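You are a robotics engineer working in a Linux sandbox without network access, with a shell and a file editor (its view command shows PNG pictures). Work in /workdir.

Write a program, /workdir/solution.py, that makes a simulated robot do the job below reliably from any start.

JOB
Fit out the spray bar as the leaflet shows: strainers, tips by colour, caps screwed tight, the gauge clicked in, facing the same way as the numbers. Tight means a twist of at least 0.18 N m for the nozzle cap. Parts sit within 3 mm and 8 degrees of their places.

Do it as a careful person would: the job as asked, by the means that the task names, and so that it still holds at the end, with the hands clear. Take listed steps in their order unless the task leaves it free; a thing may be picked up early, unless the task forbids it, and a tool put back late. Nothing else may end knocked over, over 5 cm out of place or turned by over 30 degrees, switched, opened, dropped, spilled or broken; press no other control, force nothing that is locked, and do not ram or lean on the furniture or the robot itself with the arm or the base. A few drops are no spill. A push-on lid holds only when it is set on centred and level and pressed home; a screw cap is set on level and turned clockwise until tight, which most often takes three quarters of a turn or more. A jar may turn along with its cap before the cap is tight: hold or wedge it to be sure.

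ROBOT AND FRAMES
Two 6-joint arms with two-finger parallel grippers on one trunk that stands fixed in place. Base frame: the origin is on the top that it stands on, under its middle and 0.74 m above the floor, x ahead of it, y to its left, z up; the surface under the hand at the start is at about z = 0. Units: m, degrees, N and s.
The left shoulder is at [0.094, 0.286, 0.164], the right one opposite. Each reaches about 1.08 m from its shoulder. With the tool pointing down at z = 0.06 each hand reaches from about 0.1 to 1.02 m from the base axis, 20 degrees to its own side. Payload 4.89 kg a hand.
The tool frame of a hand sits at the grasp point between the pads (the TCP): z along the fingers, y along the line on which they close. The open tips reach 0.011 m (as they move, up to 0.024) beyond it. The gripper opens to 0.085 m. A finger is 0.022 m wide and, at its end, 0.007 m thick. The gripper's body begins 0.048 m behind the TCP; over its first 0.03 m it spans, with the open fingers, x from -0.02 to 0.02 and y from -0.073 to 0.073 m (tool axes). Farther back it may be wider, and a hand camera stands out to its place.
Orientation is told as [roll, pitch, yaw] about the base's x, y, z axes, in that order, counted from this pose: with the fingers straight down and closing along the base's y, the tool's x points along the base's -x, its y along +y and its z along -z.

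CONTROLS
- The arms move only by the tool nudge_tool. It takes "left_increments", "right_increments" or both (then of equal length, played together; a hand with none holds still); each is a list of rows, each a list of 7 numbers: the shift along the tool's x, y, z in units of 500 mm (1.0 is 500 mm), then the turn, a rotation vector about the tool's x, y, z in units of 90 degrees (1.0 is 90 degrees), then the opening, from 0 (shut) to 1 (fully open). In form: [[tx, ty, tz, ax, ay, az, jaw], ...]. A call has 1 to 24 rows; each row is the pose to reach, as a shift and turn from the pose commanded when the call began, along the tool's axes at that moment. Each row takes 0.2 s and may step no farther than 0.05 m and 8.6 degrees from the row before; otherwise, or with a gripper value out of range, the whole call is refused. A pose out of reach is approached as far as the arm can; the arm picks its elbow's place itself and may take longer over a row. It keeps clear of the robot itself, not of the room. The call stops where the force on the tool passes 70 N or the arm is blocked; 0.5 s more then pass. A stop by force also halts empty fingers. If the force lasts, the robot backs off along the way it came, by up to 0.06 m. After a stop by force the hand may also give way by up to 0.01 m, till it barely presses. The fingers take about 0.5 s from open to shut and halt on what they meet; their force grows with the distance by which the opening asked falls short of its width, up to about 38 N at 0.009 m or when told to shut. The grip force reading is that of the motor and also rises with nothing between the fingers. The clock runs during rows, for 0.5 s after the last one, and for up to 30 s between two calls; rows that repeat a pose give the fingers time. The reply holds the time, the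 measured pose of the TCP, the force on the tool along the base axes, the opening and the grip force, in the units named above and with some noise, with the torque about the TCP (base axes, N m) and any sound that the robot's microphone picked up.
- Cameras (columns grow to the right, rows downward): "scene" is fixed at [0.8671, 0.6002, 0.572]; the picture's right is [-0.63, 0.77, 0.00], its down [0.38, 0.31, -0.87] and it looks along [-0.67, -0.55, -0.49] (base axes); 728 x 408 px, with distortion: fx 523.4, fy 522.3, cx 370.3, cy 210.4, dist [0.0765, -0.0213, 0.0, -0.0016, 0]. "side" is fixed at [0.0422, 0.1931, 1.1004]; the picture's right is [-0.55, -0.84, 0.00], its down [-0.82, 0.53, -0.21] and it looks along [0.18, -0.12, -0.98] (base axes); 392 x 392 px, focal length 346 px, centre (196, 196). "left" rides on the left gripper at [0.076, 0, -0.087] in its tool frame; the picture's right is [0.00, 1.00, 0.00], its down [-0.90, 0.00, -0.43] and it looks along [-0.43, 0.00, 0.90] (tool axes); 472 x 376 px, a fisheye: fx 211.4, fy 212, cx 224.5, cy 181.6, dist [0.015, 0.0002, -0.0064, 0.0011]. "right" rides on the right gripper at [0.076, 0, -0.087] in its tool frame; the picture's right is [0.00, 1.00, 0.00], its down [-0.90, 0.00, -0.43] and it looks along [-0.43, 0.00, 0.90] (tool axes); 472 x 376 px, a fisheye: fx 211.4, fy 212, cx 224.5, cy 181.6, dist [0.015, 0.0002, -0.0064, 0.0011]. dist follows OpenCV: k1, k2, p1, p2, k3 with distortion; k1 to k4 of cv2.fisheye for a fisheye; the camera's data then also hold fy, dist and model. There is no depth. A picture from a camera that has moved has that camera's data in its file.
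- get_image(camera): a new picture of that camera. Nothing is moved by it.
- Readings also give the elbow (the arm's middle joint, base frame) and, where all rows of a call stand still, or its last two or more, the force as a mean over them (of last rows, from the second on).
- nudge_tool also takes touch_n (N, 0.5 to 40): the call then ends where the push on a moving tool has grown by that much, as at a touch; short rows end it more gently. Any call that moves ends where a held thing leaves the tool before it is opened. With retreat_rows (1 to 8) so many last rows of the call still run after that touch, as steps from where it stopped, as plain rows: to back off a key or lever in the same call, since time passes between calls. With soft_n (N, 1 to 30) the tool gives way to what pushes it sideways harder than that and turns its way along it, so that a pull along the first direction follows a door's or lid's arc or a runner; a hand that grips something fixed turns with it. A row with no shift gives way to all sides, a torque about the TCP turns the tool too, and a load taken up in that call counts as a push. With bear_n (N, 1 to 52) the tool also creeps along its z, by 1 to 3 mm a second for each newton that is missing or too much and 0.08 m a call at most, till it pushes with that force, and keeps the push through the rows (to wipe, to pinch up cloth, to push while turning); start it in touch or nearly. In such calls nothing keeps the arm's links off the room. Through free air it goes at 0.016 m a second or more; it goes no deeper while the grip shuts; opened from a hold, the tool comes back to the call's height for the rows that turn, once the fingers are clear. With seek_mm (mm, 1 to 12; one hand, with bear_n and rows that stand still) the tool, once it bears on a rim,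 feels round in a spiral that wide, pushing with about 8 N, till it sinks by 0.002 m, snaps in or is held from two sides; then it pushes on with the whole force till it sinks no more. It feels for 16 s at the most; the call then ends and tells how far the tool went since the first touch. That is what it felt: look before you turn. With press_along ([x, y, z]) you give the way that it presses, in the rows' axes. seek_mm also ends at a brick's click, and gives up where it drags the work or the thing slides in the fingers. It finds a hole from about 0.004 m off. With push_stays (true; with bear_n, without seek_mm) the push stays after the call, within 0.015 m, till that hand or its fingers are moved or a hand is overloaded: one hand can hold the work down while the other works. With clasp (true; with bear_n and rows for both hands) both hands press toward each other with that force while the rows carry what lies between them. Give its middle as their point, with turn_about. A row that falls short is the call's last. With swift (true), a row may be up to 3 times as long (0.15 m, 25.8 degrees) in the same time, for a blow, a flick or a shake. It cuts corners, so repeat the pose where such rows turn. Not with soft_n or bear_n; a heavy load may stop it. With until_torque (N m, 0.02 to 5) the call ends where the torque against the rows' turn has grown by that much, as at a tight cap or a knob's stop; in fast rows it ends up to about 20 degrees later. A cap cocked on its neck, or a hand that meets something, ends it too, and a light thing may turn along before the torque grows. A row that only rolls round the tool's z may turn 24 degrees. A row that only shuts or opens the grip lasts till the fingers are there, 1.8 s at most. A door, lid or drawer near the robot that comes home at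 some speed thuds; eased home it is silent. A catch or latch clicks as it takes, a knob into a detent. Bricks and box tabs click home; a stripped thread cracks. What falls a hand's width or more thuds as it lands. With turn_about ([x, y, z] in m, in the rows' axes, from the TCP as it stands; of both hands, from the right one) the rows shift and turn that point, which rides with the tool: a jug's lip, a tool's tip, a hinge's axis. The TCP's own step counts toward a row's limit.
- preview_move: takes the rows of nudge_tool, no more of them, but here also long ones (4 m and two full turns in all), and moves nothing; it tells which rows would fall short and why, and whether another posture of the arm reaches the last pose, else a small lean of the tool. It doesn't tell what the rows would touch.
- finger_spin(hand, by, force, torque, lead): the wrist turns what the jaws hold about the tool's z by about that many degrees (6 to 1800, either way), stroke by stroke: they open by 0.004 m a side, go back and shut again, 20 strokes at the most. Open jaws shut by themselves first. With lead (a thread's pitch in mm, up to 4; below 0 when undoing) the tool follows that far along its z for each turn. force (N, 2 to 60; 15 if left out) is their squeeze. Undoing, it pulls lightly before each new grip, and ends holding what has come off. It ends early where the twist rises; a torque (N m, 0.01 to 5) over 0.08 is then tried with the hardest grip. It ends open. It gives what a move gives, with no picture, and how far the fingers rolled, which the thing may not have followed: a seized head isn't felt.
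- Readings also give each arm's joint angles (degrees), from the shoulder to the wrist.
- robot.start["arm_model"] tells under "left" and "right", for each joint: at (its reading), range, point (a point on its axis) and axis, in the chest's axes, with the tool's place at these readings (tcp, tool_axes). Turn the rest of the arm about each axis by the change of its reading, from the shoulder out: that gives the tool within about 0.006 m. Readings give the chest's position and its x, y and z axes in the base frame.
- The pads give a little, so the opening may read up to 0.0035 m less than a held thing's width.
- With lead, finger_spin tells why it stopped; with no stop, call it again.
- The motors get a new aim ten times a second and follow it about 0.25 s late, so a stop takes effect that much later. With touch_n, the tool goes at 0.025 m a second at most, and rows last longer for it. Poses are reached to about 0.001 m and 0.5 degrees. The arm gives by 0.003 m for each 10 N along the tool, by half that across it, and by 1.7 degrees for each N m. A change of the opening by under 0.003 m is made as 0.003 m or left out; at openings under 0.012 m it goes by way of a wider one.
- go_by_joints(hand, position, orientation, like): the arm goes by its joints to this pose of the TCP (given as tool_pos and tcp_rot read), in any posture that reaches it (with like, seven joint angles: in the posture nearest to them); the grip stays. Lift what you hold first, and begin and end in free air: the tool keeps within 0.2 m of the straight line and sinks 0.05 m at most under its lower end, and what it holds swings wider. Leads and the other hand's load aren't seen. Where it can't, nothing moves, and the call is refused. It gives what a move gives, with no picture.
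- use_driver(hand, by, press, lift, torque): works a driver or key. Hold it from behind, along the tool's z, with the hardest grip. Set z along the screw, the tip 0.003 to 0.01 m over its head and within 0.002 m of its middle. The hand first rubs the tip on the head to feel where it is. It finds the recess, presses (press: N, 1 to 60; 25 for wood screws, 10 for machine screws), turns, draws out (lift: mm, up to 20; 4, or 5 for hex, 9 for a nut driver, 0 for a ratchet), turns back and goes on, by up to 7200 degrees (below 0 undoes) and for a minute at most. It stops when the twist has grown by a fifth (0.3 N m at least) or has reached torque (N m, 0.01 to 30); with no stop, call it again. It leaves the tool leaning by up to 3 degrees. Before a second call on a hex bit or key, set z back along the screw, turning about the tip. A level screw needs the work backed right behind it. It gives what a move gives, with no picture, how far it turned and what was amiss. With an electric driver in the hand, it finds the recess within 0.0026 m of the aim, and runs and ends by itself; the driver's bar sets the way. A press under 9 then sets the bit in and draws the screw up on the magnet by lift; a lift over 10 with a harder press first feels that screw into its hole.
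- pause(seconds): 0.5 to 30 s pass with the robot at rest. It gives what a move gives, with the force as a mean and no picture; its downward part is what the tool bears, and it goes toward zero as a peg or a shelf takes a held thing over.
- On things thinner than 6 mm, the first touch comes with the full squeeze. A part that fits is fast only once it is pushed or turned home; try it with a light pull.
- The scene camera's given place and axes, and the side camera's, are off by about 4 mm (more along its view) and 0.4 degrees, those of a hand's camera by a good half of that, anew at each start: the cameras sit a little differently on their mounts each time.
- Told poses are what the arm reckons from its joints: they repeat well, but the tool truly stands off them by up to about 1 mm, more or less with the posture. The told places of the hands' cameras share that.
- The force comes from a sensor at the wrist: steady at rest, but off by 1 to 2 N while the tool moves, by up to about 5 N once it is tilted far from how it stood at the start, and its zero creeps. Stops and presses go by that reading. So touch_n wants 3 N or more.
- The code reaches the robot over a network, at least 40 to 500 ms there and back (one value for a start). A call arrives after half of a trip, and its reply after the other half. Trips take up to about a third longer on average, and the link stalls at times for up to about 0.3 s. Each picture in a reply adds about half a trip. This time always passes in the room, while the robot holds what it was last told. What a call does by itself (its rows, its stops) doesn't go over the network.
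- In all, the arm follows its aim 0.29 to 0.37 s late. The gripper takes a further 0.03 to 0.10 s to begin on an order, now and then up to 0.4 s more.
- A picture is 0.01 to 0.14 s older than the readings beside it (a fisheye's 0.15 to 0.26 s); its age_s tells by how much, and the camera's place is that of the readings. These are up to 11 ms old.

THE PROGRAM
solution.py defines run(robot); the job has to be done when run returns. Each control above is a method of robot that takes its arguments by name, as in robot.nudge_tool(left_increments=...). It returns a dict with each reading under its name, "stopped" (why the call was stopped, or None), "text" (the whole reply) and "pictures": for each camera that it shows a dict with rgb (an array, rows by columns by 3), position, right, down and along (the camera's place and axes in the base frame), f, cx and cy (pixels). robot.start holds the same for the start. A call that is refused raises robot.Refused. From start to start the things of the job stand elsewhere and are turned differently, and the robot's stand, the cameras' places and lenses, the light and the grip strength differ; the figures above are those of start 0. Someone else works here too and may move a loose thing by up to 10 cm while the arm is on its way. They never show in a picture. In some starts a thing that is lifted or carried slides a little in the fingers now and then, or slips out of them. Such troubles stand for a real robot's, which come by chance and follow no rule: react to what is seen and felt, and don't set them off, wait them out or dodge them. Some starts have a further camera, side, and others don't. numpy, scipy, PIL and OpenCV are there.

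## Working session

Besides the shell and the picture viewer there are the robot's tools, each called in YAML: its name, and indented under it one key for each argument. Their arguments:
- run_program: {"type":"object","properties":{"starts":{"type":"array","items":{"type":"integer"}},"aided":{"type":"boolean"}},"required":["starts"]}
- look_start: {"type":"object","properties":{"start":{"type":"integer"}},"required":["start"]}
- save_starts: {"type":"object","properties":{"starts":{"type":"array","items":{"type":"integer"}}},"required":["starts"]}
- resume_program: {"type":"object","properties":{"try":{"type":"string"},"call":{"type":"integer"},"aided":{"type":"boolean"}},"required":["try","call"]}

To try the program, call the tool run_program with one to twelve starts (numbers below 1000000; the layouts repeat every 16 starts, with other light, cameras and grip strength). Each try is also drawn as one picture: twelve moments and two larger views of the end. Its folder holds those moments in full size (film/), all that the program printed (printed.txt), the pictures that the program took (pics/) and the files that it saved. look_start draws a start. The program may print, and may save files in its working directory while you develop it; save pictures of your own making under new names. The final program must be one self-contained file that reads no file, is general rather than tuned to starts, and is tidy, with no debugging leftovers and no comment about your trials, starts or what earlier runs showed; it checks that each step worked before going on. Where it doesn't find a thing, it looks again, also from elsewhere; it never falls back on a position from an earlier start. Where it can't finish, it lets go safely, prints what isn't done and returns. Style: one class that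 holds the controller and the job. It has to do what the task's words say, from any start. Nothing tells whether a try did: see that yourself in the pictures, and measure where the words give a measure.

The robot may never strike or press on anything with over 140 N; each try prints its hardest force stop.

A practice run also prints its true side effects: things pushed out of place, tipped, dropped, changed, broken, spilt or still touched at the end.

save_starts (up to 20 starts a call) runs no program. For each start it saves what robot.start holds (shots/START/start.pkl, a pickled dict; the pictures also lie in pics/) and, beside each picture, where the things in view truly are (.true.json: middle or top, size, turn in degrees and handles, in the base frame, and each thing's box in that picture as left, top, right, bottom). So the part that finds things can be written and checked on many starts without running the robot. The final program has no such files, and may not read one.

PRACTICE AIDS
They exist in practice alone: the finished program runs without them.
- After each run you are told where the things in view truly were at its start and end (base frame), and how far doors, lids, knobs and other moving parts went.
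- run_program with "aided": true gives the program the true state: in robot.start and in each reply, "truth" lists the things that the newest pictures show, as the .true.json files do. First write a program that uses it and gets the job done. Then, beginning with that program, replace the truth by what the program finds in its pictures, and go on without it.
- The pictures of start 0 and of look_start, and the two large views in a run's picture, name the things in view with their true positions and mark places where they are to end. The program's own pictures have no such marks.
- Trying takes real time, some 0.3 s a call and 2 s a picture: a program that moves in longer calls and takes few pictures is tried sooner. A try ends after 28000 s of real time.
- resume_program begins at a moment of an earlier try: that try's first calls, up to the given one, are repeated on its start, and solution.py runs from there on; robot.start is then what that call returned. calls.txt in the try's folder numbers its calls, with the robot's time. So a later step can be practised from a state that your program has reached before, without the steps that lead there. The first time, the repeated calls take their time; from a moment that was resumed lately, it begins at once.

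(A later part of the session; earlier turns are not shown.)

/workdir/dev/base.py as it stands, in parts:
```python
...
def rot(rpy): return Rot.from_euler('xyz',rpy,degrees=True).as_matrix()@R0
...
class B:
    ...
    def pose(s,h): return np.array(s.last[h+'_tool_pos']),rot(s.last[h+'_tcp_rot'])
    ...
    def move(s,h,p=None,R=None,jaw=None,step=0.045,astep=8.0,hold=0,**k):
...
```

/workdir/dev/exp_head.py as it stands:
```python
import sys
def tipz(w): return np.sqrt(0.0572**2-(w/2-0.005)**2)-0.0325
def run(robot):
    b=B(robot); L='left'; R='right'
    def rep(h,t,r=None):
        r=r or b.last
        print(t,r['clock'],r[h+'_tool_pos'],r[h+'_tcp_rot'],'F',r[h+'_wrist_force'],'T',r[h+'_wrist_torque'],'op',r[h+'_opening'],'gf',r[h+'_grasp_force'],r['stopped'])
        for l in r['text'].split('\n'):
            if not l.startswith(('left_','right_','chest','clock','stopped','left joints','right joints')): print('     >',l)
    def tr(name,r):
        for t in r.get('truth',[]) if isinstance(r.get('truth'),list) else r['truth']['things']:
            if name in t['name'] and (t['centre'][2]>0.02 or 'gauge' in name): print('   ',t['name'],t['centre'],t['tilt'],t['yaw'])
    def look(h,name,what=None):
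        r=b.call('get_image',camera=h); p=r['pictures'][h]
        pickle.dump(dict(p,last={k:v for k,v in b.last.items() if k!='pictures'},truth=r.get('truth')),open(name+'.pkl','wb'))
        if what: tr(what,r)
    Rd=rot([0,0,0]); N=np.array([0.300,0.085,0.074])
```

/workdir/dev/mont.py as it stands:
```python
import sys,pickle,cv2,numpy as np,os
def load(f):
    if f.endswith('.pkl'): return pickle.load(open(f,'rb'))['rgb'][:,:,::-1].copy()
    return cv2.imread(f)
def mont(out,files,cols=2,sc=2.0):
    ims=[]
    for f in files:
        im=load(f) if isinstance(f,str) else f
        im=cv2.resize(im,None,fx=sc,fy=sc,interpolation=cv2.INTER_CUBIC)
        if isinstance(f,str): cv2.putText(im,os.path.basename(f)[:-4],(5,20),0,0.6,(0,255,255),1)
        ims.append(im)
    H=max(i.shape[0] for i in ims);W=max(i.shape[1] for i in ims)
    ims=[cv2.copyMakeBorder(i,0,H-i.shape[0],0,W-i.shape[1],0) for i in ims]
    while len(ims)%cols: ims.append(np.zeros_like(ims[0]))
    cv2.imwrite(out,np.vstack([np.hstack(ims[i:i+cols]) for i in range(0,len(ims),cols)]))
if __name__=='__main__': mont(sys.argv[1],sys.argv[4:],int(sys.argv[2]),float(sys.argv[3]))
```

View /workdir/v/a.png

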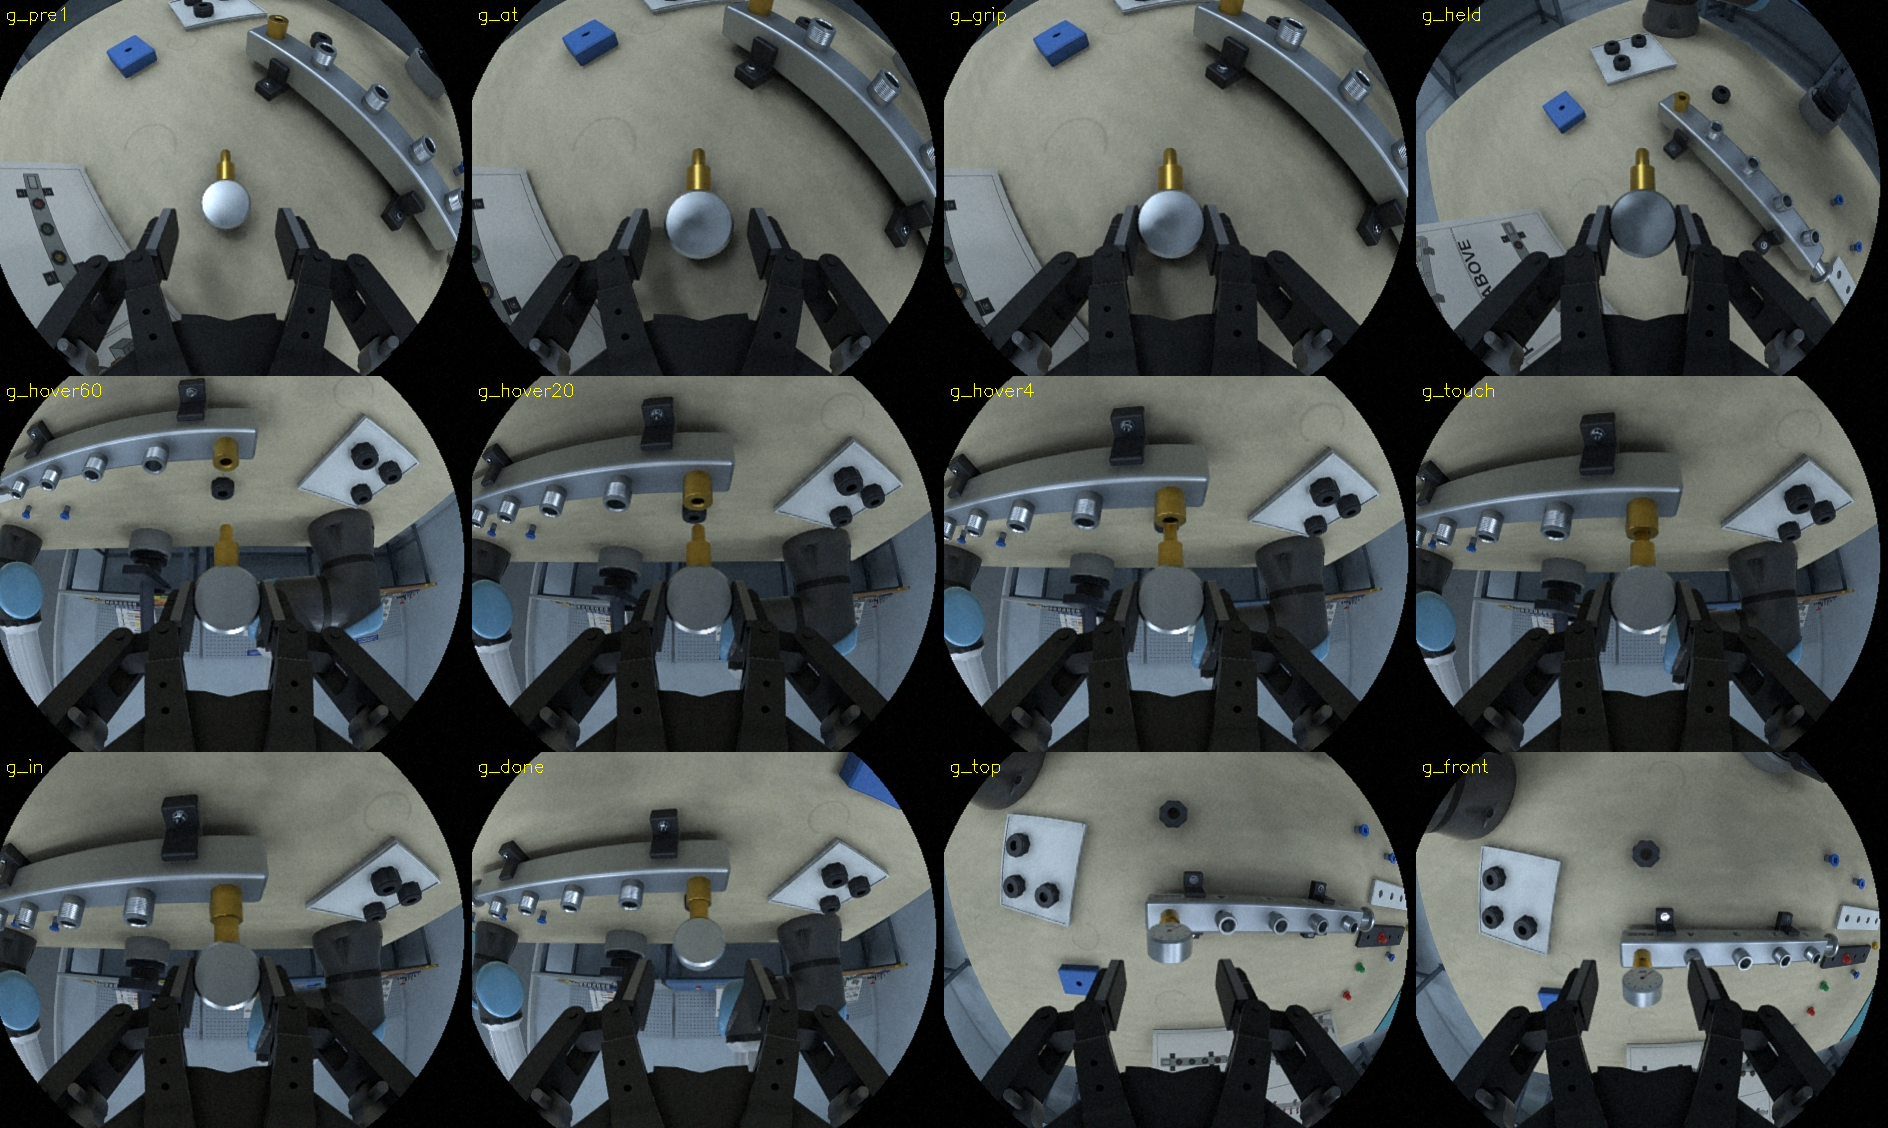

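```bash
cd /workdir; cat > dev/exp4.py <<'EOF'
    import time; t0=time.time()
    for h in (L,R):
        p,_=b.pose(h); b.move(h,[p[0],p[1],max(p[2],0.35)])
    for h,s in ((L,1),(R,-1)):
        b.move(h,[0.46,0.38*s,0.34],rot([0,20,0]),hold=3); look(h,h+'0')
    for h,s in ((L,1),(R,-1)):
        b.move(h,[0.42,0.13*s,0.34],rot([0,20,0]),hold=3); look(h,h+'1')
        b.move(h,[0.42,0.13*s,0.34],rot([0,-25,0]),hold=3); look(h,h+'2')
        b.move(h,[0.55,0.42*s,0.33],rot([0,0,0]),hold=3); look(h,h+'3')
    print('real',time.time()-t0)
EOF
cat dev/base.py dev/exp_head.py dev/exp4.py > solution.py; python3 -c "
import sys;sys.path.insert(0,'dev')
from base import *
print(rot([0,20,0]))"
```

```text
[[-0.93969262  0.         -0.34202014]
 [ 0.          1.          0.        ]
 [ 0.34202014  0.         -0.93969262]]
```

run_program:
  starts: [0,1,2,3,4,5,6,7]
  aided: true

```text
start 0: the program ran to its end; ended at 25 s after 18 calls; force stops 0; side effects: none; picture: runs/009_start0/film.png
truly, at the start (base frame, m): nozzle strainer middle [0.185, 0.381, 0.012], turned -31.0 degrees; spray tip middle [0.345, 0.271, 0.018], turned -90.0 degrees; nozzle strainer middle [0.396, 0.356, 0.012], turned 11.0 degrees; spray tip middle [0.321, 0.422, 0.009], turned 70.0 degrees; nozzle strainer middle [0.156, 0.131, 0.012], turned 176.0 degrees; spray tip middle [0.42, 0.239, 0.012], turned 71.0 degrees; nozzle strainer middle [0.182, 0.234, 0.012], turned 30.0 degrees; spray tip middle [0.495, 0.237, 0.012], turned 176.0 degrees; nozzle cap middle [0.182, -0.168, 0.01], turned 21.0 degrees; nozzle cap middle [0.199, -0.384, 0.018], turned -96.0 degrees; nozzle cap middle [0.277, -0.344, 0.018], turned -85.0 degrees; nozzle cap middle [0.259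, -0.403, 0.018], turned -74.0 degrees; pressure gauge middle [0.449, -0.082, 0.011], turned 140.0 degrees; leaflet middle [0.641, 0.008, 0.133], turned -89.0 degrees; black tip block middle [0.345, 0.295, 0.006], turned -90.0 degrees; white strainer block middle [0.255, 0.295, 0.007], turned -90.0 degrees
truly, at the end (base frame, m): nozzle strainer middle [0.185, 0.381, 0.012], turned -31.0 degrees; spray tip middle [0.345, 0.271, 0.018], turned -90.0 degrees; nozzle strainer middle [0.396, 0.356, 0.012], turned 11.0 degrees; spray tip middle [0.321, 0.422, 0.009], turned 70.0 degrees; nozzle strainer middle [0.156, 0.131, 0.012], turned 176.0 degrees; spray tip middle [0.42, 0.239, 0.012], turned 71.0 degrees; nozzle strainer middle [0.182, 0.234, 0.012], turned 30.0 degrees; spray tip middle [0.495, 0.237, 0.012], turned 176.0 degrees; nozzle cap middle [0.182, -0.168, 0.01], turned 21.0 degrees; nozzle cap middle [0.199, -0.384, 0.018], turned -96.0 degrees; nozzle cap middle [0.277, -0.344, 0.018], turned -85.0 degrees; nozzle cap middle [0.259, -0.403, 0.018], turned -74.0 degrees; pressure gauge middle [0.449, -0.082, 0.011], turned 140.0 degrees; blue gauge block middle [0.425, -0.32, 0.011], turned -90.0 degrees; black tip block middle [0.345, 0.295, 0.006], turned -90.0 degrees
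real 32.02203130722046

start 1: the program ran to its end; ended at 29 s after 18 calls; force stops 0; side effects: none; picture: runs/009_start1/film.png
truly, at the start (base frame, m): nozzle strainer middle [0.27, 0.512, 0.012], turned 139.0 degrees; spray tip middle [0.422, 0.351, 0.012], turned -45.0 degrees; nozzle strainer middle [0.106, 0.229, 0.012], turned -84.0 degrees; spray tip middle [0.349, 0.537, 0.012], turned 14.0 degrees; nozzle strainer middle [0.255, 0.321, 0.017], turned -90.0 degrees; spray tip middle [0.345, 0.273, 0.018], turned -90.0 degrees; nozzle strainer middle [0.191, 0.201, 0.012], turned -171.0 degrees; spray tip middle [0.398, 0.276, 0.012], turned 114.0 degrees; nozzle cap middle [0.216, -0.163, 0.018], turned 6.0 degrees; nozzle cap middle [0.191, -0.369, 0.01], turned -118.0 degrees; nozzle cap middle [0.282, -0.177, 0.018], turned -95.0 degrees; nozzle cap middle [0.259, -0.372, 0.01], turned 94.0 degrees; pressure gauge middle [0.488, -0.341, 0.011], turned 169.0 degrees; leaflet middle [0.539, 0.056, 0.133], turned -89.0 degrees; black tip block middle [0.345, 0.345, 0.006], turned -90.0 degrees; blue gauge block middle [0.425, -0.27, 0.011], turned -90.0 degrees
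truly, at the end (base frame, m): nozzle strainer middle [0.27, 0.512, 0.012], turned 139.0 degrees; spray tip middle [0.422, 0.351, 0.012], turned -45.0 degrees; nozzle strainer middle [0.106, 0.229, 0.012], turned -84.0 degrees; spray tip middle [0.349, 0.537, 0.012], turned 14.0 degrees; nozzle strainer middle [0.255, 0.321, 0.017], turned -90.0 degrees; spray tip middle [0.345, 0.273, 0.018], turned -90.0 degrees; nozzle strainer middle [0.191, 0.201, 0.012], turned -171.0 degrees; spray tip middle [0.398, 0.276, 0.012], turned 114.0 degrees; nozzle cap middle [0.216, -0.163, 0.018], turned 6.0 degrees; nozzle cap middle [0.191, -0.369, 0.01], turned -118.0 degrees; nozzle cap middle [0.282, -0.177, 0.018], turned -95.0 degrees; nozzle cap middle [0.259, -0.372, 0.01], turned 94.0 degrees; pressure gauge middle [0.488, -0.341, 0.011], turned 169.0 degrees; blue gauge block middle [0.425, -0.27, 0.011], turned -90.0 degrees; black tip block middle [0.345, 0.345, 0.006], turned -90.0 degrees; leaflet middle [0.539, 0.056, 0.133], turned -89.0 degrees
real 38.09127473831177

start 2: the program ran to its end; ended at 26 s after 18 calls; force stops 0; side effects: none; picture: runs/009_start2/film.png
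truly, at the start (base frame, m): nozzle strainer middle [0.097, 0.239, 0.017], turned -56.0 degrees; spray tip middle [0.381, 0.15, 0.012], turned -75.0 degrees; nozzle strainer middle [0.123, 0.199, 0.017], turned -56.0 degrees; spray tip middle [0.227, 0.328, 0.012], turned -75.0 degrees; nozzle strainer middle [0.15, 0.159, 0.017], turned -56.0 degrees; spray tip middle [0.275, 0.095, 0.012], turned -76.0 degrees; nozzle strainer middle [0.2, 0.066, 0.008], turned -168.0 degrees; spray tip middle [0.356, 0.266, 0.012], turned 128.0 degrees; nozzle cap middle [0.363, -0.261, 0.01], turned -19.0 degrees; nozzle cap middle [0.171, -0.37, 0.018], turned 167.0 degrees; nozzle cap middle [0.239, -0.348, 0.018], turned -72.0 degrees; nozzle cap middle [0.478, -0.417, 0.01], turned 72.0 degrees; pressure gauge middle [0.434, -0.273, 0.011], turned 16.0 degrees; leaflet middle [0.596, -0.154, 0.133], turned -91.0 degrees; blue gauge block middle [0.375, -0.37, 0.011], turned -90.0 degrees; black tip block middle [0.295, 0.245, 0.006], turned -90.0 degrees
truly, at the end (base frame, m): nozzle strainer middle [0.097, 0.239, 0.017], turned -56.0 degrees; spray tip middle [0.381, 0.15, 0.012], turned -75.0 degrees; nozzle strainer middle [0.123, 0.199, 0.017], turned -56.0 degrees; spray tip middle [0.227, 0.328, 0.012], turned -75.0 degrees; nozzle strainer middle [0.15, 0.159, 0.017], turned -56.0 degrees; spray tip middle [0.275, 0.095, 0.012], turned -76.0 degrees; nozzle strainer middle [0.2, 0.066, 0.008], turned -168.0 degrees; spray tip middle [0.356, 0.266, 0.012], turned 128.0 degrees; nozzle cap middle [0.363, -0.261, 0.01], turned -19.0 degrees; nozzle cap middle [0.171, -0.37, 0.018], turned 167.0 degrees; nozzle cap middle [0.239, -0.348, 0.018], turned -72.0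 degrees; nozzle cap middle [0.478, -0.417, 0.01], turned 72.0 degrees; pressure gauge middle [0.434, -0.273, 0.011], turned 16.0 degrees; leaflet middle [0.596, -0.154, 0.133], turned -91.0 degrees; blue gauge block middle [0.375, -0.37, 0.011], turned -90.0 degrees; black tip block middle [0.295, 0.245, 0.006], turned -90.0 degrees
real 37.27242064476013

start 3: the program ran to its end; ended at 29 s after 18 calls; force stops 0; side effects: none; picture: runs/009_start3/film.png
truly, at the start (base frame, m): nozzle strainer middle [0.181, 0.359, 0.012], turned -4.0 degrees; spray tip middle [0.439, 0.236, 0.018], turned -91.0 degrees; nozzle strainer middle [0.276, 0.296, 0.017], turned -94.0 degrees; spray tip middle [0.475, 0.333, 0.011], turned 67.0 degrees; nozzle strainer middle [0.272, 0.248, 0.017], turned -94.0 degrees; spray tip middle [0.357, 0.178, 0.012], turned 11.0 degrees; nozzle strainer middle [0.113, 0.147, 0.012], turned 3.0 degrees; spray tip middle [0.356, 0.247, 0.012], turned 23.0 degrees; nozzle cap middle [0.262, -0.199, 0.01], turned 21.0 degrees; nozzle cap middle [0.05, -0.26, 0.01], turned 106.0 degrees; nozzle cap middle [0.326, -0.345, 0.018], turned 85.0 degrees; nozzle cap middle [0.189, -0.461, 0.01], turned 129.0 degrees; pressure gauge middle [0.433, -0.374, 0.035], turned 92.0 degrees; leaflet middle [0.596, -0.027, 0.133], turned -86.0 degrees; blue gauge block middle [0.425, -0.32, 0.011], turned -90.0 degrees; black tip block middle [0.439, 0.26, 0.006], turned -91.0 degrees
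truly, at the end (base frame, m): nozzle strainer middle [0.181, 0.359, 0.012], turned -4.0 degrees; spray tip middle [0.439, 0.236, 0.018], turned -91.0 degrees; nozzle strainer middle [0.276, 0.296, 0.017], turned -94.0 degrees; spray tip middle [0.475, 0.333, 0.011], turned 67.0 degrees; nozzle strainer middle [0.272, 0.248, 0.017], turned -94.0 degrees; spray tip middle [0.357, 0.178, 0.012], turned 11.0 degrees; nozzle strainer middle [0.113, 0.147, 0.012], turned 3.0 degrees; spray tip middle [0.356, 0.247, 0.012], turned 23.0 degrees; nozzle cap middle [0.262, -0.199, 0.01], turned 21.0 degrees; nozzle cap middle [0.05, -0.26, 0.01], turned 106.0 degrees; nozzle cap middle [0.326, -0.345, 0.018], turned 85.0 degrees; nozzle cap middle [0.189, -0.461, 0.01], turned 129.0 degrees; pressure gauge middle [0.433, -0.374, 0.035], turned 92.0 degrees; blue gauge block middle [0.425, -0.32, 0.011], turned -90.0 degrees; black tip block middle [0.439, 0.26, 0.006], turned -91.0 degrees; white kitting board middle [0.295, -0.32, 0.006], turned -90.0 degrees
real 38.184935569763184

start 4: the program ran to its end; ended at 28 s after 18 calls; force stops 0; side effects: none; picture: runs/009_start4/film.png
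truly, at the start (base frame, m): nozzle strainer middle [0.189, 0.394, 0.017], turned -68.0 degrees; spray tip middle [0.343, 0.198, 0.018], turned -51.0 degrees; nozzle strainer middle [0.207, 0.349, 0.017], turned -68.0 degrees; spray tip middle [0.324, 0.436, 0.012], turned 93.0 degrees; nozzle strainer middle [0.175, 0.293, 0.008], turned 143.0 degrees; spray tip middle [0.386, 0.076, 0.012], turned 179.0 degrees; nozzle strainer middle [0.18, 0.187, 0.012], turned -159.0 degrees; spray tip middle [0.508, 0.259, 0.012], turned 99.0 degrees; nozzle cap middle [0.233, -0.094, 0.01], turned 150.0 degrees; nozzle cap middle [0.283, -0.345, 0.018], turned 16.0 degrees; nozzle cap middle [0.247, -0.206, 0.01], turned -91.0 degrees; nozzle cap middle [0.344, -0.368, 0.018], turned 26.0 degrees; pressure gauge middle [0.474, -0.406, 0.011], turned 117.0 degrees; leaflet middle [0.593, -0.108, 0.133], turned -89.0 degrees; blue gauge block middle [0.425, -0.32, 0.011], turned -90.0 degrees; black tip block middle [0.339, 0.27, 0.006], turned -87.0 degrees
truly, at the end (base frame, m): nozzle strainer middle [0.189, 0.394, 0.017], turned -68.0 degrees; spray tip middle [0.343, 0.198, 0.018], turned -51.0 degrees; nozzle strainer middle [0.207, 0.349, 0.017], turned -68.0 degrees; spray tip middle [0.324, 0.436, 0.012], turned 93.0 degrees; nozzle strainer middle [0.175, 0.293, 0.008], turned 143.0 degrees; spray tip middle [0.386, 0.076, 0.012], turned 179.0 degrees; nozzle strainer middle [0.18, 0.187, 0.012], turned -159.0 degrees; spray tip middle [0.508, 0.259, 0.012], turned 99.0 degrees; nozzle cap middle [0.233, -0.094, 0.01], turned 150.0 degrees; nozzle cap middle [0.283, -0.345, 0.018], turned 16.0 degrees; nozzle cap middle [0.247, -0.206, 0.01], turned -91.0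 degrees; nozzle cap middle [0.344, -0.368, 0.018], turned 26.0 degrees; pressure gauge middle [0.474, -0.406, 0.011], turned 117.0 degrees; blue gauge block middle [0.425, -0.32, 0.011], turned -90.0 degrees; leaflet middle [0.593, -0.108, 0.133], turned -89.0 degrees; black tip block middle [0.339, 0.27, 0.006], turned -87.0 degrees
real 33.766071796417236

start 5: the program ran to its end; ended at 26 s after 18 calls; force stops 0; side effects: none; picture: runs/009_start5/film.png
truly, at the start (base frame, m): nozzle strainer middle [0.301, 0.429, 0.012], turned -154.0 degrees; spray tip middle [0.278, 0.175, 0.012], turned -33.0 degrees; nozzle strainer middle [0.277, 0.225, 0.012], turned 97.0 degrees; spray tip middle [0.532, 0.358, 0.012], turned -78.0 degrees; nozzle strainer middle [0.16, 0.247, 0.017], turned -68.0 degrees; spray tip middle [0.424, 0.225, 0.012], turned 74.0 degrees; nozzle strainer middle [0.178, 0.202, 0.017], turned -68.0 degrees; spray tip middle [0.542, 0.271, 0.012], turned -39.0 degrees; nozzle cap middle [0.201, -0.289, 0.018], turned -117.0 degrees; nozzle cap middle [0.181, -0.364, 0.018], turned 69.0 degrees; nozzle cap middle [0.288, -0.265, 0.01], turned 21.0 degrees; nozzle cap middle [0.414, -0.431, 0.01], turned -103.0 degrees; pressure gauge middle [0.557, -0.336, 0.011], turned 125.0 degrees; leaflet middle [0.583, 0.014, 0.133], turned -83.0 degrees; black tip block middle [0.345, 0.295, 0.006], turned -90.0 degrees; blue gauge block middle [0.425, -0.32, 0.011], turned -90.0 degrees
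truly, at the end (base frame, m): nozzle strainer middle [0.301, 0.429, 0.012], turned -154.0 degrees; spray tip middle [0.278, 0.175, 0.012], turned -33.0 degrees; nozzle strainer middle [0.277, 0.225, 0.012], turned 97.0 degrees; spray tip middle [0.532, 0.358, 0.012], turned -78.0 degrees; nozzle strainer middle [0.16, 0.247, 0.017], turned -68.0 degrees; spray tip middle [0.424, 0.225, 0.012], turned 74.0 degrees; nozzle strainer middle [0.178, 0.202, 0.017], turned -68.0 degrees; spray tip middle [0.542, 0.271, 0.012], turned -39.0 degrees; nozzle cap middle [0.201, -0.289, 0.018], turned -117.0 degrees; nozzle cap middle [0.181, -0.364, 0.018], turned 69.0 degrees; nozzle cap middle [0.288, -0.265, 0.01], turned 21.0 degrees; nozzle cap middle [0.414, -0.431, 0.01], turned -103.0 degrees; pressure gauge middle [0.557, -0.336, 0.011], turned 125.0 degrees; blue gauge block middle [0.425, -0.32, 0.011], turned -90.0 degrees; black tip block middle [0.345, 0.295, 0.006], turned -90.0 degrees
real 32.37428593635559

start 6: the program ran to its end; ended at 23 s after 18 calls; force stops 0; side effects: none; picture: runs/009_start6/film.png
truly, at the start (base frame, m): nozzle strainer middle [0.211, 0.419, 0.012], turned -94.0 degrees; spray tip middle [0.345, 0.271, 0.018], turned -90.0 degrees; nozzle strainer middle [0.154, 0.332, 0.012], turned -170.0 degrees; spray tip middle [0.497, 0.351, 0.012], turned -175.0 degrees; nozzle strainer middle [0.255, 0.271, 0.017], turned -90.0 degrees; spray tip middle [0.345, 0.223, 0.018], turned -90.0 degrees; nozzle strainer middle [0.032, 0.135, 0.012], turned -19.0 degrees; spray tip middle [0.399, 0.296, 0.012], turned -25.0 degrees; nozzle cap middle [0.129, -0.23, 0.018], turned -27.0 degrees; nozzle cap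 middle [0.183, -0.382, 0.01], turned -63.0 degrees; nozzle cap middle [0.242, -0.217, 0.018], turned 121.0 degrees; nozzle cap middle [0.362, -0.407, 0.01], turned 86.0 degrees; pressure gauge middle [0.335, -0.318, 0.011], turned 144.0 degrees; leaflet middle [0.569, -0.082, 0.133], turned -90.0 degrees; black tip block middle [0.345, 0.295, 0.006], turned -90.0 degrees; blue gauge block middle [0.395, -0.252, 0.011], turned -70.0 degrees
truly, at the end (base frame, m): nozzle strainer middle [0.211, 0.419, 0.012], turned -94.0 degrees; spray tip middle [0.345, 0.271, 0.018], turned -90.0 degrees; nozzle strainer middle [0.154, 0.332, 0.012], turned -170.0 degrees; spray tip middle [0.497, 0.351, 0.012], turned -175.0 degrees; nozzle strainer middle [0.255, 0.271, 0.017], turned -90.0 degrees; spray tip middle [0.345, 0.223, 0.018], turned -90.0 degrees; nozzle strainer middle [0.032, 0.135, 0.012], turned -19.0 degrees; spray tip middle [0.399, 0.296, 0.012], turned -25.0 degrees; nozzle cap middle [0.129, -0.23, 0.018], turned -27.0 degrees; nozzle cap middle [0.183, -0.382, 0.01], turned -63.0 degrees; nozzle cap middle [0.242, -0.217, 0.018], turned 121.0 degrees; nozzle cap middle [0.362, -0.407, 0.01], turned 86.0 degrees; pressure gauge middle [0.335, -0.318, 0.011], turned 144.0 degrees; blue gauge block middle [0.395, -0.252, 0.011], turned -70.0 degrees; black tip block middle [0.345, 0.295, 0.006], turned -90.0 degrees; leaflet middle [0.569, -0.082, 0.133], turned -90.0 degrees
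real 30.2904155254364

start 7: the program ran to its end; ended at 25 s after 18 calls; force stops 0; side effects: none; picture: runs/009_start7/film.png
truly, at the start (base frame, m): nozzle strainer middle [0.182, 0.319, 0.012], turned -113.0 degrees; spray tip middle [0.168, 0.044, 0.012], turned 176.0 degrees; nozzle strainer middle [0.14, 0.109, 0.012], turned 156.0 degrees; spray tip middle [0.243, 0.331, 0.012], turned 119.0 degrees; nozzle strainer middle [0.154, 0.198, 0.012], turned -85.0 degrees; spray tip middle [0.32, 0.106, 0.009], turned -91.0 degrees; nozzle strainer middle [0.129, 0.021, 0.012], turned -5.0 degrees; spray tip middle [0.417, 0.207, 0.009], turned 88.0 degrees; nozzle cap middle [0.075, -0.263, 0.01], turned -57.0 degrees; nozzle cap middle [0.273, -0.439, 0.018], turned -75.0 degrees; nozzle cap middle [0.336, -0.413, 0.018], turned -65.0 degrees; nozzle cap middle [0.362, -0.548, 0.01], turned 155.0 degrees; pressure gauge middle [0.539, -0.324, 0.011], turned -90.0 degrees; black tip block middle [0.359, 0.201, 0.006], turned -84.0 degrees; leaflet middle [0.582, -0.063, 0.133], turned -83.0 degrees; blue gauge block middle [0.425, -0.42, 0.011], turned -90.0 degrees
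truly, at the end (base frame, m): nozzle strainer middle [0.182, 0.319, 0.012], turned -113.0 degrees; spray tip middle [0.168, 0.044, 0.012], turned 176.0 degrees; nozzle strainer middle [0.14, 0.109, 0.012], turned 156.0 degrees; spray tip middle [0.243, 0.331, 0.012], turned 119.0 degrees; nozzle strainer middle [0.154, 0.198, 0.012], turned -85.0 degrees; spray tip middle [0.32, 0.106, 0.009], turned -91.0 degrees; spray tip middle [0.417, 0.207, 0.009], turned 88.0 degrees; nozzle cap middle [0.075, -0.263, 0.01], turned -57.0 degrees; nozzle cap middle [0.273, -0.439, 0.018], turned -75.0 degrees; nozzle cap middle [0.336, -0.413, 0.018], turned -65.0 degrees; nozzle cap middle [0.362, -0.548, 0.01], turned 155.0 degrees; pressure gauge middle [0.539, -0.324, 0.011], turned -90.0 degrees; blue gauge block middle [0.425, -0.42, 0.011], turned -90.0 degrees; white kitting board middle [0.301, -0.406, 0.006], turned -86.0 degrees; black tip block middle [0.359, 0.201, 0.006], turned -84.0 degrees; leaflet middle [0.582, -0.063, 0.133], turned -83.0 degrees
real 36.74713325500488
```

```bash
cd /workdir; ls runs; d=$(ls -d runs/*_start6 | tail -1); python3 dev/mont.py v/a.png 4 1.0 $d/{left0,left1,left2,left3,right0,right1,right2,right3}.pkl
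```

```text
002_start0
003_start0
004_start0
005_start9
006_start0
007_start0
008_start0
009_start0
009_start1
009_start2
009_start3
009_start4
009_start5
009_start6
009_start7
```

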